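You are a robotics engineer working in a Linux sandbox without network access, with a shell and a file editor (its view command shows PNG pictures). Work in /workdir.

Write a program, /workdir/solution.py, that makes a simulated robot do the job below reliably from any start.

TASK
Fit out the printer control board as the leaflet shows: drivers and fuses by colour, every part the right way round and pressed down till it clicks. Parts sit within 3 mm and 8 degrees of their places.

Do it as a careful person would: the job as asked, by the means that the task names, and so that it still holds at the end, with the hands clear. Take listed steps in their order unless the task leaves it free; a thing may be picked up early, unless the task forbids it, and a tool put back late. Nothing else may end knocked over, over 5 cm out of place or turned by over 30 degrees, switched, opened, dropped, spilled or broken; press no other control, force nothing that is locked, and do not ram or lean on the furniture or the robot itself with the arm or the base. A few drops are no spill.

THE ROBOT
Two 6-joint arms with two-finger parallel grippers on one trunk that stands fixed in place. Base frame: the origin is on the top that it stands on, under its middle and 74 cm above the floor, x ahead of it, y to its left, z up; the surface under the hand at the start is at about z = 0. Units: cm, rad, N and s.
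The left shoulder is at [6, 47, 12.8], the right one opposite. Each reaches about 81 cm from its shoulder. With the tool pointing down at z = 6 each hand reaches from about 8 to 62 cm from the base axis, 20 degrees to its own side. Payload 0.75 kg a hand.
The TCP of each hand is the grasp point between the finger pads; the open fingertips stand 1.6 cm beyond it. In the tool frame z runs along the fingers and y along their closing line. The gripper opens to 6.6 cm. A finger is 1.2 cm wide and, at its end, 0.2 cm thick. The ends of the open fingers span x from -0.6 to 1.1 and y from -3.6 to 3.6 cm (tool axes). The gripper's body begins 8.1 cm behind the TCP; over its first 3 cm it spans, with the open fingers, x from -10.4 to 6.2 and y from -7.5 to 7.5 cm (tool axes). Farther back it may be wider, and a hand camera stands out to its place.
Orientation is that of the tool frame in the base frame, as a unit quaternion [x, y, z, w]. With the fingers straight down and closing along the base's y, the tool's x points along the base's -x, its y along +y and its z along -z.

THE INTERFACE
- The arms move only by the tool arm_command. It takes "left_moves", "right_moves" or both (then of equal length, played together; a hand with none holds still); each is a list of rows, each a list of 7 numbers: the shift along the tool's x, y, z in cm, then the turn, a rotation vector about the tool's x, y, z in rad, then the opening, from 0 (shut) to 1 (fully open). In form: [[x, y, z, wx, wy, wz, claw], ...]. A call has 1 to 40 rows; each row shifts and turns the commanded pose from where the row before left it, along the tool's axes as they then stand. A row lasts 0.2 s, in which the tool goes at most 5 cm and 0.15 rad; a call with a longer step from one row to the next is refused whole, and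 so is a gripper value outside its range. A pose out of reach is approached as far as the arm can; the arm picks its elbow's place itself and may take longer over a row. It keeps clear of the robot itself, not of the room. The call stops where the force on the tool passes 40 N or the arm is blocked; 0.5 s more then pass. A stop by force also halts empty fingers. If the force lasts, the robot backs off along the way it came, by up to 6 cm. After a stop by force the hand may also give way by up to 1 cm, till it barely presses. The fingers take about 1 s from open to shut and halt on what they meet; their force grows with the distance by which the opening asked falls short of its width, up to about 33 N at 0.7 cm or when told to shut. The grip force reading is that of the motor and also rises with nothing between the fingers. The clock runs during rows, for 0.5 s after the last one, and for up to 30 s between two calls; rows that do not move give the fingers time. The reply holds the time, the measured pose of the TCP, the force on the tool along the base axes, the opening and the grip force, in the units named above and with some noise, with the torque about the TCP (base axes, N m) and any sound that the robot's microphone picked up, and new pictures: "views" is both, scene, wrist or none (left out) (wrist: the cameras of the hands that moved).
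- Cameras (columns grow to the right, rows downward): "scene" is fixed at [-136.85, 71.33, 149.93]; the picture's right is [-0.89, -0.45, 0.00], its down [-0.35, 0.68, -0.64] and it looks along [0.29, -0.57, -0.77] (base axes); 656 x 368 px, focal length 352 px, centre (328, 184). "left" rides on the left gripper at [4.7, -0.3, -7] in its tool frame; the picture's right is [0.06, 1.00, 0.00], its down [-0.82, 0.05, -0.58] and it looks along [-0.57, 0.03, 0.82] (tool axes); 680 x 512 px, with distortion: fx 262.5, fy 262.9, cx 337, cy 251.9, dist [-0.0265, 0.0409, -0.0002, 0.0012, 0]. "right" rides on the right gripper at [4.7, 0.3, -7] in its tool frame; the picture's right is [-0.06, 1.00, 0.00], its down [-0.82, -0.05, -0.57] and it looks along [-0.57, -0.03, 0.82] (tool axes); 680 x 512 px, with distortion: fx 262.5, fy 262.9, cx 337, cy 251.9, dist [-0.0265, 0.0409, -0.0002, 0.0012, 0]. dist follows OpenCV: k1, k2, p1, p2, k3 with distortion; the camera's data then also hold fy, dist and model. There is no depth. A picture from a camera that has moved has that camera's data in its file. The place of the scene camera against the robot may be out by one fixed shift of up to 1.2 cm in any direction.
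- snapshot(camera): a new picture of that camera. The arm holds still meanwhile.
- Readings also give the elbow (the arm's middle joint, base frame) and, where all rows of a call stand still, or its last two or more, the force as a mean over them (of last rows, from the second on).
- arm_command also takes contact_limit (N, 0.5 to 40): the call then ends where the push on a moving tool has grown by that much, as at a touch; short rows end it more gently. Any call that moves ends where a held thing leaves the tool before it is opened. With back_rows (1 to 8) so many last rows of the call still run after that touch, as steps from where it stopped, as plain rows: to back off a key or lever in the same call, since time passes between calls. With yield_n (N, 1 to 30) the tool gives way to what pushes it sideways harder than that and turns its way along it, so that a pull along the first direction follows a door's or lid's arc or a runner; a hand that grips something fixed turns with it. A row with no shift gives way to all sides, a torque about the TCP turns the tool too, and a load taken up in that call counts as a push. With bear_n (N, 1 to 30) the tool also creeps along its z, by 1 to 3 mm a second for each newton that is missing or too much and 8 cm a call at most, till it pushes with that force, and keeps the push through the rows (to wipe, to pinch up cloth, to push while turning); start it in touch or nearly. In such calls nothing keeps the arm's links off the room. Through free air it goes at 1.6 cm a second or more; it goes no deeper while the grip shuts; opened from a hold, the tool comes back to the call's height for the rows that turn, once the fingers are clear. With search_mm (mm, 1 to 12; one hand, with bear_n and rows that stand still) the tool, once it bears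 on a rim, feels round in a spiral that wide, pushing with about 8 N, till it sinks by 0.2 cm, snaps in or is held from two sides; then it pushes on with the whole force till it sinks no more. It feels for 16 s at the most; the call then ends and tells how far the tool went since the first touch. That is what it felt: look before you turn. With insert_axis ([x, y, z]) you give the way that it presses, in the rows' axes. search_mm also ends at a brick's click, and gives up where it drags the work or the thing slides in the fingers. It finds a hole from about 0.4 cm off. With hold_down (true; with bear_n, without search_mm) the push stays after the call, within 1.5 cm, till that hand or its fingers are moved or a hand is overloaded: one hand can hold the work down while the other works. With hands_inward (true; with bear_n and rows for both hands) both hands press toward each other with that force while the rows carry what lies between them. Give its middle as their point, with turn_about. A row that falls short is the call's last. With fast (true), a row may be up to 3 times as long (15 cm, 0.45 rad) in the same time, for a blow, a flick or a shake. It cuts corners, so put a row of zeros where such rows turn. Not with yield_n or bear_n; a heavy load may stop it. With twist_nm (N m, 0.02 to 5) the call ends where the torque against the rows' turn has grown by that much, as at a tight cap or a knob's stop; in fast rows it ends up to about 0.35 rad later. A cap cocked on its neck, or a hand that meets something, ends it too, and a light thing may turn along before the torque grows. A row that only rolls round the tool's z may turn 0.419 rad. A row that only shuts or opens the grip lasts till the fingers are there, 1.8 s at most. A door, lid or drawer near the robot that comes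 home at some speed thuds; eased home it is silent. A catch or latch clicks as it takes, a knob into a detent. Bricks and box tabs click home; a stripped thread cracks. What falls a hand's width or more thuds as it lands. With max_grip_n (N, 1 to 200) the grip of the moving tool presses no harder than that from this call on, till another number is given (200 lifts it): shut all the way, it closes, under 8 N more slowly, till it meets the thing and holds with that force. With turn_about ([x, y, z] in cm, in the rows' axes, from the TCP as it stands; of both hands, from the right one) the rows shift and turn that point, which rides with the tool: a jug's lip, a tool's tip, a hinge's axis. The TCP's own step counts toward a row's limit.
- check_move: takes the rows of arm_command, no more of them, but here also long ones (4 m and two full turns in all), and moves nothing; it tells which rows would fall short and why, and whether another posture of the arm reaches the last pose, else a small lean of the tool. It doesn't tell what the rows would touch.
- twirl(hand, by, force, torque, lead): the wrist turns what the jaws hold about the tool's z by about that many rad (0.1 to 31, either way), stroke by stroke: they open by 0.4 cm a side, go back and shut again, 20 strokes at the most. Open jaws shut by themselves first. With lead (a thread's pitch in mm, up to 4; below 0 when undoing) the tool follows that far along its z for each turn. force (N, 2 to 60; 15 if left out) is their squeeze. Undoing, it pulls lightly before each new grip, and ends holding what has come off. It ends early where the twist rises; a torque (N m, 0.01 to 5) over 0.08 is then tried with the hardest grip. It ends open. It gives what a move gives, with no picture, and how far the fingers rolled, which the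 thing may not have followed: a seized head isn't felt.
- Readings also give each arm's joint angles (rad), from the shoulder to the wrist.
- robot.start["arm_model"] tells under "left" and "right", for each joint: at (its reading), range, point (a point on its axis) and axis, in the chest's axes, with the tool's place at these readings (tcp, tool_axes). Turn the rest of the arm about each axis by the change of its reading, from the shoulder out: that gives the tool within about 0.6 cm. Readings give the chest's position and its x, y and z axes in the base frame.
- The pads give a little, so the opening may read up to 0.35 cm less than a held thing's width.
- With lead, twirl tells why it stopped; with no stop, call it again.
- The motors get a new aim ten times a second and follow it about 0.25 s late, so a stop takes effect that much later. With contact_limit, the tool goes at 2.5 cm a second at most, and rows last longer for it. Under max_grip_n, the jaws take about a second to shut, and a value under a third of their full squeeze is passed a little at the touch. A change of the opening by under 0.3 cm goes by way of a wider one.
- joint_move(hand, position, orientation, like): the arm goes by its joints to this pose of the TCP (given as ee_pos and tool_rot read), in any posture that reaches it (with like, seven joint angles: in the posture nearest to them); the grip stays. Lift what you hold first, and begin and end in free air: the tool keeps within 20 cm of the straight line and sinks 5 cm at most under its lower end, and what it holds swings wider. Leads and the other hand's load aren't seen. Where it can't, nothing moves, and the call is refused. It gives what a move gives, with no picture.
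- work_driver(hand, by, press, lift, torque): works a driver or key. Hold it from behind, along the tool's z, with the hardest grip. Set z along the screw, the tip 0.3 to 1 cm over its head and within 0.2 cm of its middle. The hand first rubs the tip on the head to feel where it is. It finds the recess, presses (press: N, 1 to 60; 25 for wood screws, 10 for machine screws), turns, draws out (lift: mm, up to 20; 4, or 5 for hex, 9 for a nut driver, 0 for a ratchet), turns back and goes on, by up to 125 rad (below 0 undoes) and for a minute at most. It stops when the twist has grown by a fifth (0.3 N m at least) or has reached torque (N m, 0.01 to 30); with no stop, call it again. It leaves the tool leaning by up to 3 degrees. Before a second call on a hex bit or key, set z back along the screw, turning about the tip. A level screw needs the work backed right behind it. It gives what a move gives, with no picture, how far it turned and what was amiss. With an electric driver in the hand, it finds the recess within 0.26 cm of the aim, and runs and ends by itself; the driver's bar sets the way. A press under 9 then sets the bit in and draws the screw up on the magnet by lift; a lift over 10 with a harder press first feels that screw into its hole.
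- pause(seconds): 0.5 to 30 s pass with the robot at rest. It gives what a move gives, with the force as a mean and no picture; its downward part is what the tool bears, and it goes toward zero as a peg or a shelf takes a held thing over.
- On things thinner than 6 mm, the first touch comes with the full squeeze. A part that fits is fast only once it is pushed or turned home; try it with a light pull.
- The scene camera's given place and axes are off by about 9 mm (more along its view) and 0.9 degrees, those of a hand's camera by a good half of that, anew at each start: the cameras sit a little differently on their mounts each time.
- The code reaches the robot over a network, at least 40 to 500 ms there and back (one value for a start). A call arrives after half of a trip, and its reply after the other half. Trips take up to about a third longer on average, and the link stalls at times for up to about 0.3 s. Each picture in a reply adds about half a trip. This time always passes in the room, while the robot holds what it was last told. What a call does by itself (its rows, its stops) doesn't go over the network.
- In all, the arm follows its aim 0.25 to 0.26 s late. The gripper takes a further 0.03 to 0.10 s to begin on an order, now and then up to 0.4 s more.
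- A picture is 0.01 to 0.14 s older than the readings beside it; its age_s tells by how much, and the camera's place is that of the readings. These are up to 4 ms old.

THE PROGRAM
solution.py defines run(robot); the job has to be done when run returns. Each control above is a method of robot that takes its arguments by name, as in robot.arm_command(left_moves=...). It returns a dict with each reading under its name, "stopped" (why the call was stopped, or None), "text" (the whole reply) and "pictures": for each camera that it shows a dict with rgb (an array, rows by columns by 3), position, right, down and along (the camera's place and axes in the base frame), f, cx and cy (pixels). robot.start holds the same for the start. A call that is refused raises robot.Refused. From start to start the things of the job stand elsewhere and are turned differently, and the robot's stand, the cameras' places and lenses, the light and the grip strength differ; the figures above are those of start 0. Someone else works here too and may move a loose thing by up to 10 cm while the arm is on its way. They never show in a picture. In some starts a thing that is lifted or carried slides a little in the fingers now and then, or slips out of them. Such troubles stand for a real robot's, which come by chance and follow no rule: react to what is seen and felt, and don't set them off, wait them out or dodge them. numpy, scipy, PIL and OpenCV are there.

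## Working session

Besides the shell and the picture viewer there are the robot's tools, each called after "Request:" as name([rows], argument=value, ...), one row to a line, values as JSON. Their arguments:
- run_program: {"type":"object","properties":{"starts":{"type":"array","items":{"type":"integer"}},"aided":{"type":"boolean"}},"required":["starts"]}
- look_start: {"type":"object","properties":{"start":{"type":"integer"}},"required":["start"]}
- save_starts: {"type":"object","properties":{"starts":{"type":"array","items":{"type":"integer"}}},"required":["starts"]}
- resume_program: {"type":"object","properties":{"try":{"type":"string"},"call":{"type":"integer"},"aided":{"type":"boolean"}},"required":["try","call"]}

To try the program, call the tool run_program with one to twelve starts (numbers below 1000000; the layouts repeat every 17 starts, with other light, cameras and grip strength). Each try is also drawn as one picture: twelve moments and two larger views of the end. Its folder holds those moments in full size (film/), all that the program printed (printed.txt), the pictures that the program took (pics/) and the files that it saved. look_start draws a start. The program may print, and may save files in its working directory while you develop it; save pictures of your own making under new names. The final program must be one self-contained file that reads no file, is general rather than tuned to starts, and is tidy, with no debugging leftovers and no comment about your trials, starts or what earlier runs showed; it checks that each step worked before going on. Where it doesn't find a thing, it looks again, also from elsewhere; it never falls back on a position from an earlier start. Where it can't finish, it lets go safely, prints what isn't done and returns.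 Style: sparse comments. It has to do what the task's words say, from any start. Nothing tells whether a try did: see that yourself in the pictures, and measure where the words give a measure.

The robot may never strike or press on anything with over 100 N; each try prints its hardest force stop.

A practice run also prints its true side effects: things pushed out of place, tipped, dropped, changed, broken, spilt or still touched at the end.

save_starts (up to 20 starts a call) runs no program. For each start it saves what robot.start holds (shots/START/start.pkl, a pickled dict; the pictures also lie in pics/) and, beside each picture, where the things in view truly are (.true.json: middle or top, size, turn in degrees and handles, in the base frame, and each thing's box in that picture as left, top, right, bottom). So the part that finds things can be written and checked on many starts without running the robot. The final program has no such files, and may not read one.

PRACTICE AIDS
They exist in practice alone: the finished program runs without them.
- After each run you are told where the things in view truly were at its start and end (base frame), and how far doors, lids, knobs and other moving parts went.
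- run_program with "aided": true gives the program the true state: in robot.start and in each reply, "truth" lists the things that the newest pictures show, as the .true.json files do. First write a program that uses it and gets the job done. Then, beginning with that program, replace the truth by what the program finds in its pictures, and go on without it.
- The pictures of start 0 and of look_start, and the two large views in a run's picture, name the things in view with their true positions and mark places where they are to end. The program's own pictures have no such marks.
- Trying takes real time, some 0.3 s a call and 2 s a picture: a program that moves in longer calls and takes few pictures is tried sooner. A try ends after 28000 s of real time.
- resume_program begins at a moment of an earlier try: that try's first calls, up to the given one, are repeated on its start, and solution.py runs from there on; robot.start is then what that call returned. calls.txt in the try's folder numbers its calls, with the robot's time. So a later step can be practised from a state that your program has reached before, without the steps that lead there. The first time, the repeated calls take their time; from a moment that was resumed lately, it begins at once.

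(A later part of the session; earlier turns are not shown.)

Request:
run_program(starts=[93,94,95,96,97,98,99,100,101,102])

```text
start 93: the program ran to its end; ended at 1297 s after 481 calls; force stops 0; side effects: none; picture: runs/041_start93/film.png
truly, at the start (base frame, cm): purple motor driver middle [38.2, 25.2, 0.6], turned 172.0 degrees; red motor driver middle [42.2, 7.1, 0.6], turned 105.0 degrees; yellow motor driver middle [39.6, 13.4, 0.6], turned -68.0 degrees; pink motor driver middle [27.0, 8.8, 0.6], turned 109.0 degrees; brown fuse middle [27.2, -2.7, 1.7], turned -88.0 degrees; wide terminal plug middle [22.7, -17.3, 1.2], turned -178.0 degrees; narrow terminal plug middle [34.0, -6.3, 1.2], turned -47.0 degrees; relay middle [36.5, 3.3, 1.5], turned -52.0 degrees; radio module middle [36.9, -14.5, 0.8], turned -78.0 degrees; memory card middle [21.1, 18.6, 2.2], turned -90.0 degrees; memory stick middle [21.1, 13.2, 2.9], turned -90.0 degrees; heat sink middle [32.6, -2.6, 0.8], turned 158.0 degrees; heat sink middle [39.7, -23.6, 0.8], turned -33.0 degrees; fuse holder middle [26.7, -23.3, 0.7], turned -90.0 degrees; leaflet middle [56.0, 3.6, 13.3], turned -86.0 degrees; driver holder middle [26.7, 16.0, 0.9], turned -90.0 degrees
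truly, at the end (base frame, cm): purple motor driver middle [27.1, 4.0, 2.0], turned -90.0 degrees; red motor driver middle [27.1, 0.7, 2.0], turned -90.0 degrees; yellow motor driver middle [27.1, -2.6, 2.0], turned -90.0 degrees; pink motor driver middle [27.1, -5.9, 2.0], turned -90.0 degrees; red fuse middle [19.9, -6.6, 2.5], turned 90.0 degrees; blue fuse middle [19.9, -9.1, 2.4], turned 90.0 degrees; relay middle [20.1, -11.9, 2.9], turned 91.0 degrees; radio module middle [27.3, -10.7, 2.2], turned -90.0 degrees; memory card middle [23.7, -10.4, 3.0], turned -90.0 degrees; heat sink middle [27.1, 0.7, 3.1], turned -90.0 degrees; heat sink middle [27.1, -5.9, 3.1], turned -90.0 degrees; heat sink middle [27.1, 4.0, 3.1], turned 89.0 degrees; heat sink middle [27.1, -2.6, 3.1], turned 90.0 degrees; idler gear middle [26.4, 32.5, 0.8], turned -90.0 degrees; spur gear middle [33.7, 37.5, 0.6], turned -90.0 degrees; retaining cap middle [33.2, 30.5, 0.8], turned -90.0 degrees

start 94: the program ran to its end; ended at 1224 s after 468 calls; force stops 0; side effects: none; picture: runs/041_start94/film.png
truly, at the start (base frame, cm): purple motor driver middle [28.1, 16.3, 1.2], turned 96.0 degrees; red motor driver middle [32.0, 11.0, 1.2], turned 136.0 degrees; yellow motor driver middle [28.9, 24.8, 0.6], turned -129.0 degrees; pink motor driver middle [22.2, 8.9, 0.6], turned 140.0 degrees; wide terminal plug middle [26.8, -39.7, 1.2], turned -132.0 degrees; relay middle [39.4, -34.8, 1.5], turned 14.0 degrees; radio module middle [33.6, -10.0, 0.8], turned -75.0 degrees; heat sink middle [39.8, -6.6, 0.8], turned 83.0 degrees; heat sink middle [36.1, 2.7, 0.8], turned -97.0 degrees; driver holder middle [26.7, 16.0, 0.9], turned -90.0 degrees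; fuse holder middle [26.7, -23.3, 0.7], turned -90.0 degrees; retaining cap middle [33.2, 30.5, 0.8], turned -90.0 degrees; leaflet middle [53.5, 4.4, 13.3], turned -86.0 degrees; idler gear middle [26.4, 32.5, 0.8], turned -90.0 degrees; spur gear middle [33.7, 37.5, 0.6], turned -90.0 degrees; small gear middle [25.7, 39.5, 0.8], turned -90.0 degrees
truly, at the end (base frame, cm): purple motor driver middle [27.1, 4.0, 2.0], turned -90.0 degrees; red motor driver middle [27.1, 0.7, 2.0], turned -90.0 degrees; yellow motor driver middle [27.1, -2.6, 2.0], turned -90.0 degrees; pink motor driver middle [27.1, -5.9, 2.0], turned -90.0 degrees; red fuse middle [19.9, -6.6, 2.5], turned 90.0 degrees; blue fuse middle [19.9, -9.1, 2.4], turned 91.0 degrees; relay middle [20.1, -11.9, 2.9], turned 90.0 degrees; radio module middle [27.3, -10.7, 2.2], turned -89.0 degrees; memory card middle [23.7, -10.4, 3.0], turned -89.0 degrees; heat sink middle [27.1, 4.0, 3.1], turned 90.0 degrees; heat sink middle [27.1, -2.6, 3.1], turned 90.0 degrees; heat sink middle [27.1, 0.7, 3.1], turned -90.0 degrees; heat sink middle [27.1, -5.9, 3.1], turned -90.0 degrees; idler gear middle [26.4, 32.5, 0.8], turned -90.0 degrees; small gear middle [25.7, 39.5, 0.8], turned -90.0 degrees; spur gear middle [33.7, 37.5, 0.6], turned -90.0 degrees

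start 95: the program ran to its end; ended at 2203 s after 609 calls; force stops 0; side effects: none; picture: runs/041_start95/film.png
truly, at the start (base frame, cm): purple motor driver middle [36.9, 22.9, 0.6], turned -84.0 degrees; red motor driver middle [41.6, 0.1, 0.6], turned -171.0 degrees; yellow motor driver middle [33.7, 20.4, 1.2], turned 122.0 degrees; pink motor driver middle [25.5, 15.9, 1.2], turned 83.0 degrees; wide terminal plug middle [27.4, -36.0, 1.2], turned -112.0 degrees; narrow terminal plug middle [34.4, -6.4, 1.2], turned -155.0 degrees; relay middle [35.0, -14.6, 1.5], turned -122.0 degrees; heat sink middle [41.1, 6.5, 0.8], turned 100.0 degrees; heat sink middle [37.4, 10.0, 0.8], turned -159.0 degrees; heat sink middle [37.1, -22.6, 0.8], turned -123.0 degrees; driver holder middle [26.7, 16.0, 0.9], turned -90.0 degrees; fuse holder middle [25.6, -25.1, 0.7], turned -91.0 degrees; retaining cap middle [33.2, 30.5, 0.8], turned -90.0 degrees; leaflet middle [57.4, -2.5, 13.3], turned -91.0 degrees; idler gear middle [26.4, 32.5, 0.8], turned -90.0 degrees; spur gear middle [33.7, 37.5, 0.6], turned -90.0 degrees
truly, at the end (base frame, cm): red motor driver middle [27.1, 0.7, 2.0], turned -90.0 degrees; yellow motor driver middle [27.1, -2.6, 2.0], turned -90.0 degrees; pink motor driver middle [27.1, -5.9, 2.0], turned -90.0 degrees; brown fuse middle [19.8, -4.1, 2.4], turned -89.0 degrees; red fuse middle [19.9, -6.6, 2.4], turned -90.0 degrees; blue fuse middle [43.0, -3.3, 1.0], turned -13.0 degrees; relay middle [20.1, -11.9, 2.9], turned -90.0 degrees; radio module middle [27.3, -10.7, 2.2], turned -90.0 degrees; heat sink middle [27.1, 0.7, 3.1], turned 90.0 degrees; heat sink middle [27.1, 4.0, 3.1], turned -90.0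 degrees; heat sink middle [27.1, -5.9, 3.1], turned -90.0 degrees; heat sink middle [27.1, -2.6, 3.1], turned -90.0 degrees; idler gear middle [26.4, 32.5, 0.8], turned -90.0 degrees; spur gear middle [33.7, 37.5, 0.6], turned -90.0 degrees; retaining cap middle [33.2, 30.5, 0.8], turned -90.0 degrees; fuse holder middle [25.6, -25.1, 0.7], turned -91.0 degrees
Not fitted: the blue fuse (no grasp)

start 96: the program ran to its end; ended at 1202 s after 458 calls; force stops 0; side effects: none; picture: runs/041_start96/film.png
truly, at the start (base frame, cm): purple motor driver middle [25.9, 17.2, 1.2], turned -92.0 degrees; red motor driver middle [40.2, 9.8, 0.6], turned 123.0 degrees; yellow motor driver middle [26.2, 24.6, 0.6], turned 176.0 degrees; pink motor driver middle [25.7, 12.4, 1.2], turned -92.0 degrees; wide terminal plug middle [31.0, -18.4, 0.7], turned -6.0 degrees; narrow terminal plug middle [34.7, -2.2, 1.2], turned -13.0 degrees; relay middle [37.5, -5.8, 1.5], turned 48.0 degrees; heat sink middle [42.2, -21.6, 0.8], turned -65.0 degrees; heat sink middle [35.2, -26.8, 0.8], turned -175.0 degrees; driver holder middle [26.2, 14.8, 0.9], turned -92.0 degrees; fuse holder middle [24.3, -25.4, 0.7], turned -93.0 degrees; leaflet middle [56.4, -7.8, 13.3], turned -94.0 degrees; retaining cap middle [33.2, 30.5, 0.8], turned -90.0 degrees; idler gear middle [26.4, 32.5, 0.8], turned -90.0 degrees; spur gear middle [33.7, 37.5, 0.6], turned -90.0 degrees; small gear middle [25.7, 39.5, 0.8], turned -90.0 degrees
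truly, at the end (base frame, cm): pink motor driver middle [27.1, -5.9, 2.0], turned -90.0 degrees; brown fuse middle [19.9, -4.1, 2.4], turned 90.0 degrees; red fuse middle [19.8, -6.6, 2.4], turned -90.0 degrees; blue fuse middle [19.9, -9.1, 2.4], turned 90.0 degrees; relay middle [20.1, -11.9, 3.0], turned 90.0 degrees; radio module middle [27.3, -10.7, 2.2], turned -91.0 degrees; memory card middle [23.7, -10.4, 3.0], turned -90.0 degrees; heat sink middle [27.1, -5.9, 3.1], turned -90.0 degrees; heat sink middle [27.1, -2.6, 3.1], turned -90.0 degrees; idler gear middle [26.4, 32.5, 0.8], turned -90.0 degrees; spur gear middle [33.7, 37.5, 0.6], turned -90.0 degrees; retaining cap middle [33.2, 30.5, 0.8], turned -90.0 degrees; large gear middle [19.2, 38.0, 0.8], turned -90.0 degrees; fuse holder middle [24.3, -25.5, 0.7], turned -93.0 degrees; spacer middle [38.4, 46.3, 1.2], turned -90.0 degrees; spacer middle [38.4, 51.5, 1.2], turned -90.0 degrees

start 97: the program ran to its end; ended at 1365 s after 516 calls; force stops 0; side effects: none; picture: runs/041_start97/film.png
truly, at the start (base frame, cm): purple motor driver middle [28.1, 21.0, 1.2], turned -117.0 degrees; red motor driver middle [42.5, 5.4, 0.6], turned 94.0 degrees; yellow motor driver middle [35.2, 15.0, 0.9], turned -100.0 degrees; pink motor driver middle [20.5, 13.9, 0.6], turned 27.0 degrees; brown fuse middle [26.4, -32.3, 0.3], turned 128.0 degrees; wide terminal plug middle [41.2, -8.5, 1.2], turned 86.0 degrees; radio module middle [24.3, -7.6, 1.5], turned -55.0 degrees; memory card middle [23.5, 23.5, 2.2], turned -117.0 degrees; memory stick middle [21.1, 18.7, 2.9], turned -117.0 degrees; heat sink middle [42.9, 10.2, 0.8], turned -88.0 degrees; heat sink middle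 [35.9, -3.8, 0.8], turned -98.0 degrees; heat sink middle [39.5, -14.3, 0.8], turned 75.0 degrees; heat sink middle [35.2, 4.1, 0.8], turned 156.0 degrees; driver holder middle [27.4, 18.7, 0.9], turned -117.0 degrees; retaining cap middle [33.2, 30.5, 0.8], turned -90.0 degrees; idler gear middle [26.4, 32.5, 0.8], turned -90.0 degrees
truly, at the end (base frame, cm): pink motor driver middle [27.1, -5.9, 2.0], turned -90.0 degrees; red fuse middle [19.9, -6.6, 2.4], turned 90.0 degrees; blue fuse middle [19.9, -9.1, 2.4], turned -90.0 degrees; relay middle [20.1, -11.9, 2.9], turned 90.0 degrees; radio module middle [27.3, -10.7, 2.2], turned -91.0 degrees; memory card middle [23.7, -10.4, 3.0], turned -90.0 degrees; heat sink middle [27.1, -5.9, 3.1], turned -90.0 degrees; idler gear middle [26.4, 32.5, 0.8], turned -90.0 degrees; spur gear middle [33.7, 37.5, 0.6], turned -90.0 degrees; large gear middle [19.2, 38.0, 0.8], turned -90.0 degrees; retaining cap middle [33.2, 30.5, 0.8], turned -90.0 degrees; fuse holder middle [26.7, -23.3, 0.7], turned -90.0 degrees; spacer middle [38.4, 46.3, 1.2], turned -90.0 degrees; driver holder middle [27.2, 18.8, 0.9], turned -117.0 degrees; spacer middle [38.4, 51.5, 1.2], turned -90.0 degrees; bearing bridge middle [31.0, 55.3, 1.6], turned -90.0 degrees

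start 98: the program ran to its end; ended at 1137 s after 463 calls; force stops 0; side effects: none; picture: runs/041_start98/film.png
truly, at the start (base frame, cm): purple motor driver middle [32.5, 21.1, 0.6], turned 66.0 degrees; red motor driver middle [27.3, 17.4, 0.6], turned -136.0 degrees; yellow motor driver middle [45.5, 21.8, 0.6], turned 100.0 degrees; pink motor driver middle [32.2, 12.9, 0.6], turned -88.0 degrees; red fuse middle [24.6, -32.6, 0.3], turned 46.0 degrees; wide terminal plug middle [37.7, -16.1, 1.2], turned 13.0 degrees; relay middle [34.0, -35.7, 1.5], turned -109.0 degrees; radio module middle [21.4, -22.3, 1.4], turned -67.0 degrees; memory stick middle [10.1, 13.8, 2.9], turned -68.0 degrees; heat sink middle [34.0, -8.2, 0.8], turned -58.0 degrees; heat sink middle [40.4, 4.2, 0.8], turned 58.0 degrees; heat sink middle [43.4, -1.6, 0.8], turned 117.0 degrees; fuse holder middle [26.7, -23.3, 0.7], turned -90.0 degrees; retaining cap middle [33.2, 30.5, 0.8], turned -90.0 degrees; driver holder middle [14.2, 18.5, 0.9], turned -68.0 degrees; idler gear middle [26.4, 32.5, 0.8], turned -90.0 degrees
truly, at the end (base frame, cm): red motor driver middle [27.1, 0.7, 2.0], turned -90.0 degrees; yellow motor driver middle [27.1, -2.6, 2.0], turned -90.0 degrees; pink motor driver middle [27.1, -5.9, 2.0], turned -90.0 degrees; red fuse middle [19.9, -6.6, 2.4], turned 90.0 degrees; blue fuse middle [19.9, -9.1, 2.5], turned -89.0 degrees; relay middle [20.1, -11.9, 3.0], turned -90.0 degrees; radio module middle [27.3, -10.7, 2.2], turned -90.0 degrees; memory card middle [23.7, -10.4, 3.0], turned -90.0 degrees; heat sink middle [27.1, -5.9, 3.1], turned -90.0 degrees; heat sink middle [27.1, 4.0, 3.1], turned 90.0 degrees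; heat sink middle [27.1, 0.7, 3.1], turned 90.0 degrees; heat sink middle [27.1, -2.6, 3.1], turned -90.0 degrees; idler gear middle [26.4, 32.5, 0.8], turned -90.0 degrees; spur gear middle [33.7, 37.5, 0.6], turned -90.0 degrees; retaining cap middle [33.2, 30.5, 0.8], turned -90.0 degrees; large gear middle [19.2, 38.0, 0.8], turned -90.0 degrees

start 99: the program ran to its end; ended at 1177 s after 470 calls; force stops 0; side effects: none; picture: runs/041_start99/film.png
truly, at the start (base frame, cm): red motor driver middle [39.9, 9.7, 0.6], turned -22.0 degrees; yellow motor driver middle [23.4, 23.9, 1.2], turned 75.0 degrees; wide terminal plug middle [39.2, -3.6, 1.2], turned -141.0 degrees; narrow terminal plug middle [38.2, -24.1, 1.2], turned -1.0 degrees; radio module middle [35.4, -30.9, 0.8], turned 27.0 degrees; heat sink middle [31.0, -36.8, 0.8], turned -25.0 degrees; heat sink middle [34.7, 4.9, 0.8], turned 88.0 degrees; heat sink middle [40.4, -17.1, 0.8], turned -180.0 degrees; fuse holder middle [25.4, -21.6, 0.7], turned -89.0 degrees; leaflet middle [56.1, -2.6, 13.3], turned -94.0 degrees; driver holder middle [18.4, 18.1, 0.9], turned -60.0 degrees; retaining cap middle [33.2, 30.5, 0.8], turned -90.0 degrees; idler gear middle [26.4, 32.5, 0.8], turned -90.0 degrees; spur gear middle [33.7, 37.5, 0.6], turned -90.0 degrees; small gear middle [25.7, 39.5, 0.8], turned -90.0 degrees; large gear middle [19.2, 38.0, 0.8], turned -90.0 degrees
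truly, at the end (base frame, cm): yellow motor driver middle [27.1, -2.6, 2.0], turned -90.0 degrees; pink motor driver middle [27.1, -5.9, 2.0], turned -90.0 degrees; red fuse middle [19.9, -6.6, 2.4], turned 90.0 degrees; blue fuse middle [19.9, -9.1, 2.4], turned -91.0 degrees; relay middle [20.1, -11.9, 2.9], turned -90.0 degrees; radio module middle [27.3, -10.7, 2.2], turned -91.0 degrees; memory card middle [23.7, -10.4, 3.0], turned -90.0 degrees; heat sink middle [27.1, 4.0, 3.1], turned 90.0 degrees; heat sink middle [27.1, -5.9, 3.1], turned 91.0 degrees; heat sink middle [27.1, -2.6, 3.1], turned 91.0 degrees; heat sink middle [27.1, 0.7, 3.1], turned -90.0 degrees; spur gear middle [33.7, 37.5, 0.6], turned -90.0 degrees; retaining cap middle [33.2, 30.5, 0.8], turned -90.0 degrees; large gear middle [19.2, 38.0, 0.8], turned -90.0 degrees; spacer middle [38.4, 46.3, 1.2], turned -90.0 degrees; fuse holder middle [25.4, -21.6, 0.7], turned -89.0 degrees

start 100: the program ran to its end; ended at 1518 s after 572 calls; force stops 0; side effects: none; picture: runs/041_start100/film.png
truly, at the start (base frame, cm): purple motor driver middle [32.3, 15.5, 1.2], turned 165.0 degrees; red motor driver middle [41.9, -2.6, 0.6], turned 46.0 degrees; yellow motor driver middle [40.4, 6.6, 0.6], turned -66.0 degrees; pink motor driver middle [20.6, 10.2, 0.6], turned -9.0 degrees; brown fuse middle [28.7, -13.4, 1.7], turned -47.0 degrees; red fuse middle [27.2, -26.3, 0.9], turned -84.0 degrees; blue fuse middle [24.0, -10.8, 1.7], turned -102.0 degrees; wide terminal plug middle [36.9, -40.7, 1.2], turned 114.0 degrees; narrow terminal plug middle [45.3, -19.3, 1.2], turned -76.0 degrees; radio module middle [40.6, -15.2, 0.8], turned 126.0 degrees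; memory card middle [26.1, 18.6, 2.2], turned -90.0 degrees; memory stick middle [26.1, 13.2, 2.9], turned -90.0 degrees; heat sink middle [38.8, 26.0, 0.8], turned 8.0 degrees; heat sink middle [51.4, 16.0, 0.8], turned 98.0 degrees; fuse holder middle [30.1, -24.0, 0.7], turned -97.0 degrees; driver holder middle [31.7, 16.0, 0.9], turned -90.0 degrees
truly, at the end (base frame, cm): yellow motor driver middle [32.1, -2.6, 2.0], turned -90.0 degrees; pink motor driver middle [32.1, -5.9, 2.0], turned -90.0 degrees; brown fuse middle [24.9, -4.1, 2.4], turned -91.0 degrees; red fuse middle [24.9, -6.6, 2.4], turned 90.0 degrees; blue fuse middle [24.9, -9.1, 2.4], turned 91.0 degrees; wide terminal plug middle [24.7, 3.7, 2.6], turned -90.0 degrees; narrow terminal plug middle [24.7, -0.7, 2.6], turned -90.0 degrees; relay middle [25.1, -11.9, 3.0], turned 90.0 degrees; radio module middle [32.3, -10.7, 2.2], turned -90.0 degrees; memory card middle [28.7, -10.4, 3.0], turned -90.0 degrees; memory stick middle [28.4, 4.1, 3.7], turned -89.0 degrees; heat sink middle [32.1, 4.0, 3.1], turned 90.0 degrees; heat sink middle [32.1, 0.7, 3.1], turned -90.0 degrees; heat sink middle [32.1, -2.6, 3.1], turned 90.0 degrees; heat sink middle [32.1, -5.9, 3.1], turned 90.0 degrees; large gear middle [24.2, 38.0, 0.8], turned -90.0 degrees

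start 101: the program ran to its end; ended at 1094 s after 435 calls; force stops 0; side effects: none; picture: runs/041_start101/film.png
truly, at the start (base frame, cm): red motor driver middle [31.7, 13.6, 1.2], turned -90.0 degrees; yellow motor driver middle [35.1, 18.0, 1.0], turned -66.0 degrees; pink motor driver middle [35.2, 4.9, 0.6], turned -135.0 degrees; blue fuse middle [21.6, -21.5, 0.6], turned 0.0 degrees; narrow terminal plug middle [35.7, -25.5, 1.8], turned 29.0 degrees; relay middle [22.3, -13.9, 2.1], turned -159.0 degrees; radio module middle [41.7, -15.1, 0.8], turned -153.0 degrees; heat sink middle [35.8, -0.1, 0.8], turned -31.0 degrees; heat sink middle [40.1, -11.1, 0.8], turned 15.0 degrees; heat sink middle [34.5, -8.8, 0.8], turned -117.0 degrees; driver holder middle [26.7, 16.0, 0.9], turned -90.0 degrees; fuse holder middle [29.9, -24.1, 0.7], turned -90.0 degrees; retaining cap middle [33.2, 30.5, 0.8], turned -90.0 degrees; leaflet middle [55.5, -4.2, 13.3], turned -88.0 degrees; idler gear middle [26.4, 32.5, 0.8], turned -90.0 degrees; spur gear middle [33.7, 37.5, 0.6], turned -90.0 degrees
truly, at the end (base frame, cm): purple motor driver middle [27.1, 4.0, 2.0], turned -90.0 degrees; red motor driver middle [27.1, 0.7, 2.0], turned -90.0 degrees; yellow motor driver middle [27.1, -2.6, 2.0], turned -90.0 degrees; pink motor driver middle [27.1, -5.9, 2.0], turned -90.0 degrees; brown fuse middle [19.9, -4.1, 2.4], turned 91.0 degrees; red fuse middle [19.9, -6.6, 2.4], turned 90.0 degrees; blue fuse middle [19.9, -9.1, 2.4], turned 90.0 degrees; relay middle [20.1, -11.9, 2.9], turned -90.0 degrees; radio module middle [27.3, -10.7, 2.2], turned -90.0 degrees; memory card middle [23.7, -10.4, 3.0], turned -90.0 degrees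; heat sink middle [27.1, 4.0, 3.1], turned 90.0 degrees; heat sink middle [27.1, 0.7, 3.1], turned 91.0 degrees; heat sink middle [27.1, -2.6, 3.1], turned -90.0 degrees; heat sink middle [27.1, -5.9, 3.1], turned 90.0 degrees; idler gear middle [26.4, 32.5, 0.8], turned -90.0 degrees; spur gear middle [33.7, 37.5, 0.6], turned -90.0 degrees

start 102: the program ran to its end; ended at 1477 s after 540 calls; force stops 0; side effects: none; picture: runs/041_start102/film.png
truly, at the start (base frame, cm): purple motor driver middle [31.4, 22.4, 0.6], turned 54.0 degrees; red motor driver middle [42.1, -1.6, 0.6], turned -96.0 degrees; yellow motor driver middle [42.4, 23.0, 0.6], turned 6.0 degrees; pink motor driver middle [30.6, 6.0, 0.6], turned -95.0 degrees; blue fuse middle [27.0, -15.3, 1.7], turned -154.0 degrees; wide terminal plug middle [18.4, -6.6, 1.2], turned -120.0 degrees; narrow terminal plug middle [40.2, -37.9, 1.2], turned -37.0 degrees; radio module middle [32.3, -34.1, 0.8], turned -179.0 degrees; memory card middle [26.6, 16.8, 2.2], turned -96.0 degrees; memory stick middle [26.0, 11.4, 2.9], turned -96.0 degrees; heat sink middle [42.0, 3.3, 0.8], turned 69.0 degrees; heat sink middle [32.6, -29.9, 0.8], turned 82.0 degrees; heat sink middle [43.7, -32.3, 0.8], turned 65.0 degrees; driver holder middle [31.9, 13.6, 0.9], turned -96.0 degrees; drive yoke middle [24.7, 24.8, 1.2], turned -90.0 degrees; fuse holder middle [19.2, -26.3, 0.7], turned -97.0 degrees
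truly, at the end (base frame, cm): purple motor driver middle [32.1, -1.0, 2.0], turned -90.0 degrees; red motor driver middle [32.1, -4.3, 2.0], turned -90.0 degrees; yellow motor driver middle [32.1, -7.6, 2.0], turned -90.0 degrees; pink motor driver middle [32.1, -10.9, 2.0], turned -90.0 degrees; brown fuse middle [24.9, -9.1, 2.4], turned 90.0 degrees; red fuse middle [24.9, -11.6, 2.4], turned 90.0 degrees; blue fuse middle [24.9, -14.1, 2.4], turned 90.0 degrees; narrow terminal plug middle [24.7, -5.7, 2.7], turned -91.0 degrees; relay middle [25.1, -16.9, 3.0], turned -90.0 degrees; radio module middle [32.3, -15.7, 2.2], turned -90.0 degrees; memory card middle [28.7, -15.4, 3.0], turned -90.0 degrees; memory stick middle [28.4, -0.9, 3.7], turned -90.0 degrees; heat sink middle [32.1, -1.0, 3.1], turned 90.0 degrees; heat sink middle [32.1, -4.3, 3.1], turned 91.0 degrees; heat sink middle [32.1, -10.9, 3.1], turned 90.0 degrees; heat sink middle [32.1, -7.6, 3.1], turned 90.0 degrees
```

```bash
cd /workdir; ls runs/041_start95 runs/041_start95/film; ls runs/041_start95/pics | wc -l; ls runs/041_start95/pics | tail -5; for d in runs/041*; do echo $d $(cat $d/printed.txt | head -3); done
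```

```text
runs/041_start95:
calls.txt
film
film.png
pics
printed.txt
solution.py

runs/041_start95/film:
00_0s.png
01_52s.png
02_128s.png
03_222s.png
04_328s.png
05_508s.png
06_729s.png
07_1058s.png
08_1243s.png
09_1539s.png
10_1799s.png
11_2203s.png
540
666_left.png
668_left.json
668_left.png
669_left.json
669_left.png
runs/041_start100
runs/041_start101
runs/041_start102
runs/041_start93
runs/041_start94
runs/041_start95 Not fitted: the blue fuse (no grasp)
runs/041_start96
runs/041_start97
runs/041_start98
runs/041_start99
```

View /workdir/runs/041_start95/film.png

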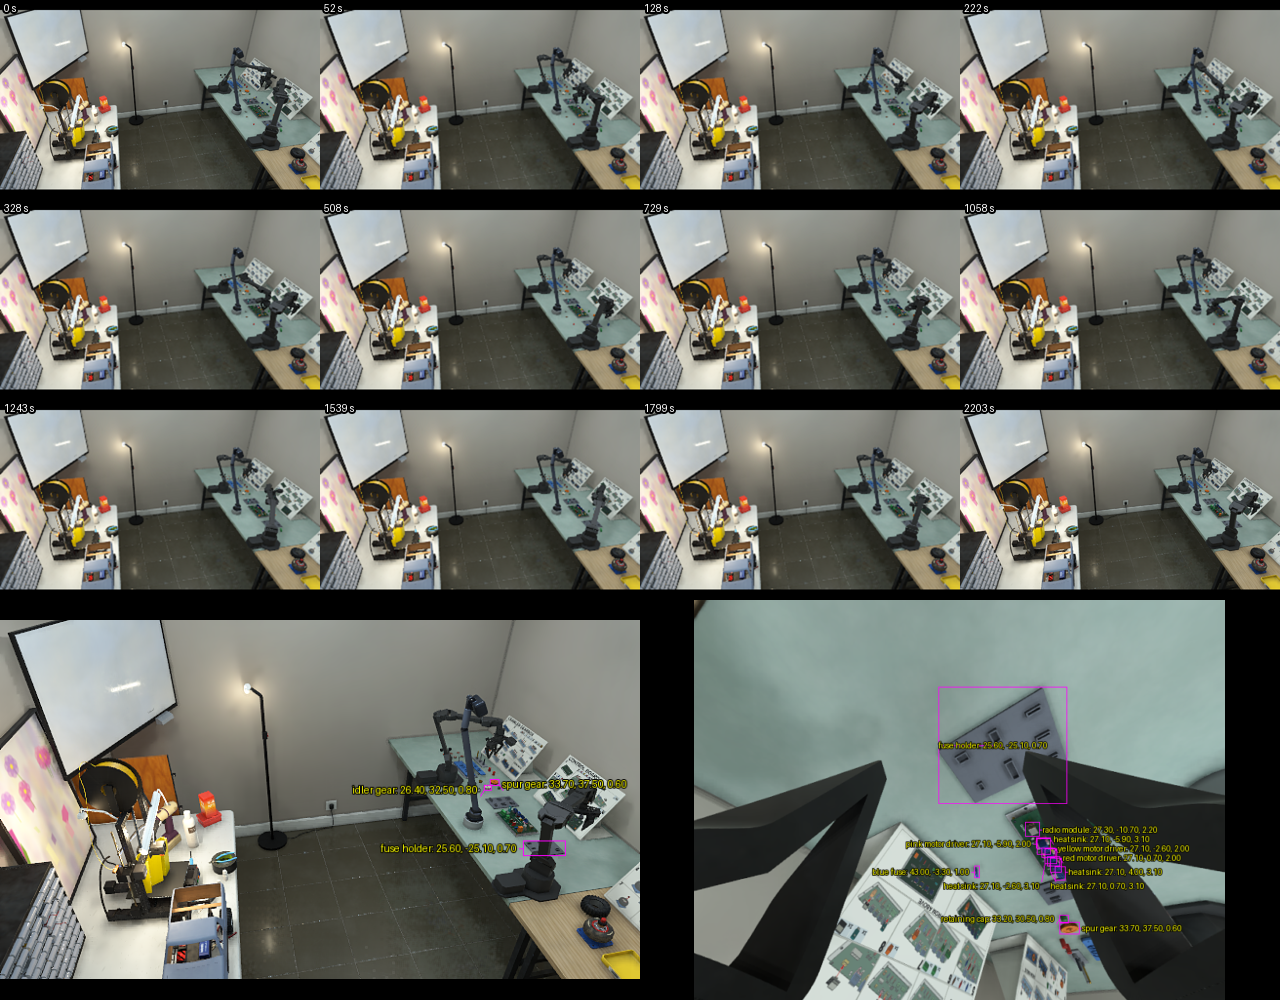

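```bash
cd /workdir && cat src/j_job.py
```

```text
from i_bench import *

# ---------------------------------------------------------------- the job

# How far beside its seat a part is offered, try after try, along the camera's view.
OFFERS = (0, 0, 0, 0.2, -0.2)
ROLL = np.eye(6)[5]
TWIST = np.outer((0, 1, -1, 1, -1, 0), ROLL)


class Fitter(Bench):
    def come_down(self, arm, hand, opening=None, views="wrist"):
        """Brings a hand to a pose, the last of the way straight from above."""
        above = arm.reach(raised(hand, 1), -0.02)
        self.go(arm, above, opening)
        arm.jump(above)
        if stopped := arm.follow(arm.line(hand, stride=0.5), views=views):
            raise Trouble(stopped)

    def rise(self, arm, height, views="none"):
        if stopped := arm.follow(arm.line(raised(arm.hand(), height), stride=1), views=views):
            raise Trouble(stopped)

    def let_go(self, part, opening):
        """Opens the fingers; after a click the hand bears down a little meanwhile, so that it pulls on no latch."""
        arm = self.working
        if part.held is not None and arm.width > part.grip - 0.15:
            part.pose = arm.hand() @ part.held
        part.held, arm.load = None, np.zeros((0, 3))
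        if not part.base:
            arm.push(arm.joints, arm.hand()[:3, 3], -2 * Z)
        arm.send([], opening)

    def check_hold(self, part, stopped=None):
        part.pose = self.working.hand() @ part.held
        if stopped or abs(self.working.width - part.grip) > min(0.25, 0.6 * part.grip):
            raise Trouble(stopped or "it slipped out")

    def look_before_gripping(self, part, view, edge_on):
        found = self.track(part, view, part.middle, np.eye(3), (0.15, 0.15, 0.04), (0.005, 0.005, 0.03))
        report("pre", part, found, [view], boxes=self.boxes(part))  # DEV
        if found.fit * (not edge_on) + found.agreement < 0.5 or norm(found.middle - part.middle) > 0.6:
            if part.trouble != "it has moved":
                raise Trouble("it has moved")
        elif not edge_on:
            part.pose = raised(found.pose, max((part.middle - found.middle)[2] - 0.04, 0))

    def take_hold(self, part, plan):
        if plan.cost == np.inf:
            raise Trouble("no grasp")
        arm = plan.arm
        self.come_down(arm, raised(part.pose @ plan.grasp, 2), max(plan.wide, 2.8))
        self.look_before_gripping(part, arm.view(), plan.width < THIN)
        part.failed.append(plan.grasp)
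        if plan.wide < 2.5:
            arm.send([], plan.wide)
        miss = arm.settle(part.pose @ plan.grasp, 0.04 + 0.11 * (plan.wide - plan.width))
        if miss > 0.45:
            raise Trouble("the fingers met something")
        arm.relax(0)
        report("grip", part, miss=miss, width=arm.width - plan.width, off=gap(arm.hand(), part.pose @ plan.grasp)[:3] * 10)  # DEV
        ideal, width, widest = inv(plan.grasp), arm.width + 0.09, abs(plan.grasp[:3, 1]) @ part.kind.shape.size
        deep, meant = (-carry(T, part.kind.shape.vertices)[:, 2].min() for T in (inv(arm.hand()) @ part.pose, ideal))
        if max(plan.width - width, width - widest) > min(0.16, 0.4 * plan.width) or deep < min(0.55 * meant, meant - 0.25):
            arm.relax(min(arm.width + 0.6, OPEN))
            raise Trouble("the grip was wrong")
        part.held = nudge(ideal, gap(inv(arm.hand()) @ part.pose, ideal) * (1, 0, 1, 0, 1, 0))
        part.grip, arm.load = arm.width, carry(part.held, part.kind.shape.corners)

    def look_at_held(self, part, view):
        """Corrects how a part sits in the fingers."""
        self.check_hold(part)
        arm, hand = view.arm, view.arm.hand()
        if part.grip > THIN:
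            found = self.track(part, view, hand[:3, 3], hand[:3, :3], (0.06, 0.03, 0.04), 0.003)
        else:
            self.check_hold(part, arm.follow(arm.line(frame(1.2 * part.pose[:3, 1]) @ hand), views="wrist"))
            view, starts = arm.view(), np.arange(-0.5, 0.51, 0.1)
            found = self.track(part, view, hand[:3, 3], part.pose[:3, :3], (0.2, 0.03, 0.03), 0.003, starts)
        report("held", part, found, [view], boxes=self.boxes(part))  # DEV
        part.held = inv(arm.hand()) @ found.pose
        self.check_hold(part, part.grip <= THIN and arm.follow(arm.line(hand)))

    def pick(self, part, plan):
        self.take_hold(part, plan)
        self.rise(plan.arm, 2.5, "wrist")
        self.look_at_held(part, plan.arm.view())

    def put_down(self, part, goal, opening):
        arm = self.working
        self.come_down(arm, raised(goal, 0.5) @ inv(part.held), views="none")
        self.check_hold(part)
        arm.follow(arm.line(raised(goal, -2 * GRAZE) @ inv(part.held), stride=0.3))
        self.let_go(part, opening)
        self.rise(arm, 3)
        part.failed.clear()

    def press(self, arm, point, way):
        """Presses down, harder and harder, till something is heard or stays stuck well short of the end of its way."""
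        start = arm.hand()
        for force in (11, 17, 23, 29):
            before = arm.hand()[2, 3]
            joints = arm.reach(raised(start, before - start[2, 3]), -1)
            stopped = arm.push(joints, point, -force * Z, np.outer((6, -6, 0), SHAKE) * (not arm.clicked))
            *aside, sunk = (start - arm.hand())[:3, 3]
            say("press", force, sunk * 10, np.array(aside) * 10, arm.force, arm.clicked, quiet=True)  # DEV
            blocked = force > 20 and way - sunk > 0.4 and before - arm.hand()[2, 3] < 0.06
            if stopped or arm.sound or blocked or norm(aside) > 0.35 or sunk > way + 0.4:
                break

    def insert(self, part, plan):
        arm, depth = plan.arm, part.kind.depth
        seat, goal, drift = inv(self.board.pose) @ plan.goal, plan.goal, 0

        def miss(height):
            return gap(frame(aside + height * Z) @ goal, arm.hand() @ part.held)[[0, 1, 2, 5]]

        def lower(height, shakes):
            self.check_hold(part, arm.guide(part.pose[:3, 3], np.minimum(miss(height), (1, 1, 0, 1)), shakes))
            return norm(miss(0)[:2]), -miss(0)[2]

        for _ in range(3):
            self.come_down(arm, raised(goal, depth + 0.9) @ inv(part.held))
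            view, arm.sound = arm.view(), None
            self.look_at_held(part, view)
            goal, along = self.board_in(view) @ seat, np.cross(arm.hand()[:3, 1], Z)
            aside = (drift or OFFERS[part.offers % len(OFFERS)]) * along
            part.offers += 1
            report("hover", part, goal=goal, board=gap(goal, plan.goal)[:3] * 10)  # DEV
            for clearance in (0.65, 0.4, 0.25, 0.25):
                beside, above = lower(depth + clearance, (16, -13, 10, -7, 4, 0))
                report("poise", part, miss=miss(depth) * (10, 10, 10, 57))  # DEV
                if above < depth + (0.35 if beside < 0.06 else 0):
                    break
            if beside < 0.25 and not arm.sound:
                beside, above = lower(0.2 if part.base else depth - 0.7, (-5, 5, -5, 5, -5, 4, 0))
            report("down", part, miss=miss(0) * (10, 10, 10, 57))  # DEV
            if part.base:
                # A heat sink that latches while it is held levers its driver loose, so it is only laid on.
                if arm.sound or beside < 0.16 and above < 0.47:
                    return
            elif arm.clicked or not arm.sound and beside < 0.22 and above < depth - 0.08:
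                self.press(arm, goal[:3, 3], above)
                report("pressed", part, miss=miss(0) * (10, 10, 10, 57), click=arm.clicked)  # DEV
                if arm.clicked or not arm.sound and norm(miss(0)[:3]) < 0.25:
                    return
                if not arm.sound and (part.grip > THIN or norm((arm.hand() @ part.held - part.pose)[:2, 3]) > 0.2):
                    self.rise(arm, depth + 1)
                    break
                drift = (aside - miss(0)[:3]) @ along * (not arm.sound)
            self.rise(arm, depth + 1)
        raise Trouble("it did not go in")

    def fingers_on(self, part, width):
        """An arm, best the one that saw a part in its seat, and the pose of its hand with the fingertips on the part."""
        def effort(option):
            arm, hand = option
            leaning = 9 * width * norm(hand[:2, 2])
            return strain(arm, hand) + 0.5 * norm(gap(hand, arm.hand())[3:]) + (arm is not self.working) + leaning

        top, space, part.pressed = part.pose @ frame(part.kind.shape.hi[2] * Z), self.space(part), True
        hands = [frame(top[:3, 3], facing(heading(top) + yaw * DEG, lean * DEG))
                 for yaw in range(0, 360, 180 if width else 45) for lean in (0, -15, 15)]
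        options = [(arm, hand) for hand in hands if space.room(hand, hand_balls(width)) > 0.1 for arm in self.arms]
        if not options:
            raise Trouble("no room to press")
        return min(options, key=effort)

    def press_home(self, part):
        """Presses on a part that stands in its seat; a heat sink rocks on its chip unless the fingers are apart."""
        width = 0.7 if part.base else 0
        arm, hand = self.fingers_on(part, width)
        self.come_down(arm, raised(hand, 0.6), width, "none")
        arm.sound = None
        for height in (0.3, -0.15):
            arm.guide(hand[:3, 3], gap(raised(hand, height), arm.hand())[[0, 1, 2, 5]], (-8, 6, -4, 0))
        # A heat sink that is struck home jars its driver loose, so the push on it grows slowly.
        for _ in range(7 if part.base else 0):
            miss = gap(hand, arm.hand())[:3]
            if not arm.sound and norm(miss) < 0.45:
                arm.guide(hand[:3, 3], (*miss[:2] / 2, -0.2, 0), (-4, 3, -2, 0))
                say("ramp", -gap(hand, arm.hand())[:3] * 10, arm.force, quiet=True)  # DEV
        if not arm.sound and not part.base:
            self.press(arm, hand[:3, 3], 0.3)
        report("home", part, click=arm.clicked, off=gap(arm.hand(), hand)[:3] * 10, w=arm.width)  # DEV
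        self.draw_back(part)

    def press_astride(self, part):
        """Presses on the ends of a driver that stand out from under its heat sink."""
        arm, hand = self.fingers_on(part, 2.0)
        self.come_down(arm, raised(hand, 2.2), 2.5)
        hand = self.board_in(arm.view()) @ inv(self.board.pose) @ hand
        if arm.settle(raised(hand, 0.5), 0.09) > 0.45:
            raise Trouble("the fingers met something")
        arm.relax(1.55)
        arm.sound = None
        arm.guide(hand[:3, 3], gap(raised(hand, -0.1), arm.hand())[[0, 1, 2, 5]], (-8, 6, -4, 0))
        if not arm.sound:
            self.press(arm, hand[:3, 3], 0.3)
        arm.relax(2.5)
        self.rise(arm, 3)

    def stuck(self, part):
        foot = carry(inv(self.board.pose) @ part.pose, part.kind.shape.vertices[part.kind.shape.vertices[:, 2] < 0.01])
        return part.pose[2, 2] > 0.95 and foot[:, 2].max() < PCB - 0.35 and over_pcb(foot).any()

    def slide_off(self, part):
        """Works a part whose legs are caught under the PCB to its edge, and puts it on the table."""
        board, kind = self.board.pose, part.kind
        top = kind.shape.hi[2] * Z
        part.pose = frame(carry(part.pose, top) - top, rot(heading(part.pose) * Z))
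        fittings = Space([(inv(board) @ T, lo, hi, colour) for T, lo, hi, colour in self.boxes(part, PLATE, *CHIPS)[1:]
                          if norm(carry(T, np.add(lo, hi) / 2) - part.middle) < 14])
        plan = plan_slide(self.arms, kind, part.pose, board, self.space(part), fittings, part.failed)
        if plan.cost < np.inf: report("slide", part, plan=plan, steps=len(plan.way))  # DEV
        self.take_hold(part, plan)
        arm, force, passed = plan.arm, 5, 0
        way = [frame(arm.hand()[:3, 3] - plan.way[0][:3, 3]) @ hand for hand in plan.way]
        way += [frame((way[-1] - way[max(len(way) - 5, 0)])[:3, 3] * k / 3) @ way[-1] for k in range(1, 8)]
        for _ in range(90):
            hand = arm.hand()
            passed += np.argmin([norm(gap(each, hand) * (1, 1, 0, 0, 0, 0.5)) for each in way[passed:]])
            self.check_hold(part)
            if passed >= len(plan.way) or not over_pcb(carry(inv(board) @ part.pose, kind.shape.vertices)).any():
                break
            ahead = (way[passed + 4] - hand)[:3, 3] * (1, 1, 0)
            pull = min(force, 25) * ahead / max(norm(ahead), 0.3)
            stopped = arm.push(arm.reach(way[passed + 1], -1), hand[:3, 3], pull, 0.14 * TWIST)
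            moved = norm(gap(arm.hand(), hand) * (1, 1, 0, 0, 0, 1))
            say("drag", passed, force, moved, gap(arm.hand(), way[passed])[[0, 1, 2, 5]], arm.width, quiet=True)  # DEV
            force = max(force + 2 * int(moved < 0.15) - 2 * int(moved > 0.4), 3)
            if stopped or force > 35:
                raise Trouble("it is stuck")
        arm.relax()
        low = arm.hand()[2, 3]
        self.rise(arm, 1)
        if arm.hand()[2, 3] < low + 0.5:
            raise Trouble("it is stuck")
        self.rise(arm, 2)
        self.set_aside(part)

    def wedged_in(self, part):
        """The holders whose slots' walls an upright part touches without standing in one."""
        if part.pose[2, 2] < 0.95 or any(norm(gap(part.pose, slot)) < 0.7 for slot in self.slots(part.kind, part.middle)):
            return []
        walls = {number: Space([(T, lo - Z, hi, colour) for T, lo, hi, colour in HOLDERS[number].placed(pose)[1:]])
                 for number, pose in self.holders.items()}
        points = carry(part.pose, part.kind.shape.vertices)
        return [number for number in walls if walls[number].distances(points).min() < (0.4 if part.failed else 0.1)]

    def pull_free(self, part, plan):
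        """Pulls a part up while the other hand holds its holder down, and puts it on the table."""
        self.take_hold(part, plan)
        arm, helper, start, near = plan.arm, plan.helper, plan.arm.hand(), raised(plan.holding, 1.2)
        space = Space(self.boxes() + hand_boxes(start, arm.width))
        say("helper", (near[:3, 3] - part.middle), near[:3, 2], start[:3, 2])  # DEV
        helper.send([], 0)
        self.travel(helper, helper.reach(near @ BACK, -1), space, 0)
        try:
            helper.jump(helper.joints)
            if helper.settle(near, 0.2) > 0.6:
                raise Trouble("the fingers met something")
            for force in (8, 25):
                self.check_hold(part, helper.push(helper.reach(raised(plan.holding, 0.2), -1), near[:3, 3], -force * Z))
            for force in (6, 12, 18, 22, 25, 27, 29, 31, 33, 33):
                joints = arm.reach(raised(start, arm.hand()[2, 3] - start[2, 3]), -1)
                self.check_hold(part, arm.push(joints, start[:3, 3], force * Z, 0.07 * TWIST))
                say("pull", force, gap(arm.hand(), start) * (10, 10, 10, 57, 57, 57), arm.width, arm.force, arm.reply[helper.side + "_ee_pos"], arm.reply[helper.side + "_force"], quiet=True)  # DEV
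                if arm.hand()[2, 3] > start[2, 3] + 1:
                    break
            else:
                raise Trouble("it is stuck")
        finally:
            arm.relax()
            helper.relax()
            helper.follow(helper.line(near) + helper.line(near @ BACK, near))
            self.travel(helper, self.parked(helper), space, 0)
        self.rise(arm, 2)
        self.set_aside(part)

    def set_aside(self, part):
        """Puts a held part on the table, tilted as it is."""
        arm, space, options = self.working, Space(self.boxes(part)[1:]), []
        self.check_hold(part)
        for spot, yaw in itertools.product(self.free_spots(part), np.arange(-180, 180, 30) * DEG):
            R = rot(yaw * Z) @ part.pose[:3, :3]
            goal = frame(spot + (GRAZE - (part.kind.shape.vertices @ R[2]).min()) * Z, R)
            hand = goal @ inv(part.held)
            options.append((strain(arm, hand) + 0.1 * abs(yaw) - 3 * space.room(hand, hand_balls(arm.width + 1.2), 1), goal))
        self.put_down(part, min(options, key=lambda option: option[0])[1], arm.width + 1.2)

    def move_aside(self, part):
        self.find(part)
        start = self.standing(part)
        plan = plan_moves(self.arms, part.kind, start, [raised(start, 1)], self.space(part), part.failed)[0]
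        self.take_hold(part, plan)
        self.rise(plan.arm, 2.5)
        self.set_aside(part)
        part.cleared = True

    def off_seat(self, part, board):
        """How far a part is from its seat: sideways, upward, and turned."""
        seat = board @ part.seat
        shift = part.middle - carry(seat, part.kind.shape.middle)
        return np.array([norm(shift[:2]), abs(shift[2]), part.kind.turn_between(part.pose, seat)])

    def shows_in_seat(self, part, view, proud):
        """Whether a picture shows a part in its seat, or so much above it."""
        board = raised(self.board_in(view), proud)
        part.pose = board @ part.seat
        found = self.track(part, view, part.pose[:3, 3], np.eye(3), (0.08, 0.08, 0.05), 0.04)
        report("check", part, found, [view], boxes=self.boxes(part), seat=board @ part.seat)  # DEV
        part.pose = found.pose
        return found.agreement > 0.6 and (self.off_seat(part, board) < (0.25, 0.2, 5 * DEG)).all()

    def draw_back(self, part):
        """Lifts the hand from a part that it has put in, and counts that as fitted if it clicked and looks so."""
        arm = self.working
        self.rise(arm, 2.5, "wrist")
        part.pose = self.board.pose @ part.seat
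        part.clicked |= arm.clicked or bool(part.base and arm.sound)
        part.pressed |= bool(arm.sound)
        if part.clicked and self.shows_in_seat(part, arm.view(), 0):
            self.accept(part)
        elif part.base and not part.pressed and self.shows_in_seat(part, arm.view(), 0.13):
            self.press_home(part)

    def accept(self, part):
        part.fitted, part.pose = True, self.board.pose @ part.seat
        self.board.features.pop(part.base or SOCKETS[part.name], None)
        if not part.base:
            self.board.features[part] = part.kind.shape.moved(part.seat)
        report("done", part)  # DEV

    def unlatched(self):
        """How many more parts count as fitted than latches were heard to shut and not to open."""
        return sum(part.fitted for part in self.parts) - sum(arm.latches for arm in self.arms)

    def press_again(self, part):
        """Presses on a fitted part itself, since a push through its heat sink does not latch a driver."""
        part.pressed = False
        if any(other.base is part and other.fitted for other in self.parts):
            self.persist(part, self.press_astride, lambda: part.pressed)
        else:
            part.fitted = False
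            self.board.features.pop(part, None)
            self.fit(part)

    def mend_latches(self, latest):
        """Presses on the parts near which a latch was heard to open, till as many have shut again."""
        def distance(part):
            rooms = [Space([part.box()]).room(hand, hand_balls(width), 50) for arm in self.arms for hand, width in arm.pops]
            return min(rooms, default=0) + 1.5 * (part is latest)

        near = sorted((part for part in self.parts if part.fitted), key=distance)
        for part in itertools.chain(*((each, each.base) for each in near[:6])):
            if part and self.unlatched() > 0:
                say("AGAIN", part.name)  # DEV
                self.press_again(part)
        if self.unlatched() > 0:
            print(f"A latch near the {near[0].name} was heard to open and not to shut again.")
        self.working.latches += self.unlatched()
        for arm in self.arms:
            arm.pops.clear()

    @staticmethod
    def standing(part):
        lowest = carry(part.pose, part.kind.shape.vertices)[:, 2].min()
        return raised(part.pose, (GRAZE - lowest) * (lowest < 0.15))

    def make_way(self, part):
        """Moves the loose parts that lie close to one."""
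        middle = part.middle
        for other in self.parts:
            if other is not part and not other.fitted and other.pose is not None and norm(other.middle - middle) < 3.5:
                other.cleared = False
                self.persist(other, self.move_aside, lambda: other.cleared)

    def advance(self, part):
        """Does the next thing that brings a part nearer to being fitted."""
        self.find(part)
        off = self.off_seat(part, self.board.pose)
        if not part.pressed and (off < (0.4, 0.6 * part.kind.depth + 0.1, 12 * DEG)).all():
            return self.press_home(part)
        if part.clicked and (off < (0.6, 0.6, 10 * DEG)).all():
            return self.accept(part)
        part.clicked = False
        if self.stuck(part):
            return self.slide_off(part)
        for number in self.wedged_in(part):
            plan = plan_pull(self.arms, part.kind, part.pose, HOLDERS[number], self.holders[number], self.boxes(part), part.failed)
            if plan.cost < np.inf:
                return self.pull_free(part, plan)
        seats, space = [self.board.pose @ part.seat @ turn for turn in part.kind.turns], self.space(part)
        start = self.standing(part)
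        plan = min(plan_moves(self.arms, part.kind, start, seats, space, part.failed), key=COST)
        if plan.cost > 9:
            first, onward = plan_stopover(self.arms, part.kind, start, seats, space, self.free_spots(part), part.failed)
            if first.cost < np.inf and (plan.cost == np.inf or max(first.cost, onward) < plan.cost - 1):
                report("stage", part, plan=first, onward=onward)  # DEV
                self.pick(part, first)
                return self.put_down(part, first.goal, first.loose)
        if plan.cost == np.inf:
            self.make_way(part)
        else: report("plan", part, plan=plan)  # DEV
        self.pick(part, plan)
        self.insert(part, plan)
        self.let_go(part, plan.loose)
        part.pressed = False
        self.draw_back(part)

    def recover(self, part):
        """Gets the hand empty and clear after a step has failed."""
        arm = self.working
        with contextlib.suppress(Trouble):
            if part.held is not None:
                self.check_hold(part)
                if not self.stuck(part) and not self.wedged_in(part):
                    self.set_aside(part)
        if part.held is not None:
            part.pose = arm.hand() @ part.held
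            self.let_go(part, min(part.grip + 0.6, OPEN))
            part.pose = raised(part.pose, min(2 - part.middle[2], 0))
        with contextlib.suppress(Trouble):
            self.rise(arm, 2.5)

    def persist(self, part, step, done):
        for _ in range(14):
            try:
                if done() or part.searches > 3:
                    return
                if give_up(part): return  # DEV
                step(part)
            except Trouble as trouble:
                say("TROUBLE", part.name, str(trouble)[:60])  # DEV
                part.trouble = str(trouble)
                self.recover(part)

    def fit(self, part):
        if not part.base or part.base.fitted:
            self.persist(part, self.advance, lambda: part.fitted)

    def clear_away(self, part):
        self.find(part)
        if self.stuck(part):
            self.slide_off(part)
        else:
            part.cleared = True

    def work(self):
        self.take_stock(self.get_bearings())
        report("stock", self.parts)  # DEV
        for part in self.parts:
            self.persist(part, self.clear_away, lambda: part.cleared or part.pose is not None and (
                abs(carry(inv(self.board.pose), part.middle)[:2]) > (11.5, 7.7)).any())
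        for part in 2 * self.parts:
            if not wanted(part): continue  # DEV
            part.searches = 0
            self.fit(part)
            self.mend_latches(part)
            extra(self, part)  # DEV


def run(robot):
    fitter = Fitter(robot)
    try:
        fitter.work()
        fitter.go(fitter.working, fitter.parked(fitter.working), OPEN)
    except Trouble as trouble:
        print("Stopped:", trouble)
    for part in fitter.parts:
        if not part.fitted:
            if part.trouble == "not reached": continue  # DEV
            print(f"Not fitted: the {part.name} ({part.trouble})")
```

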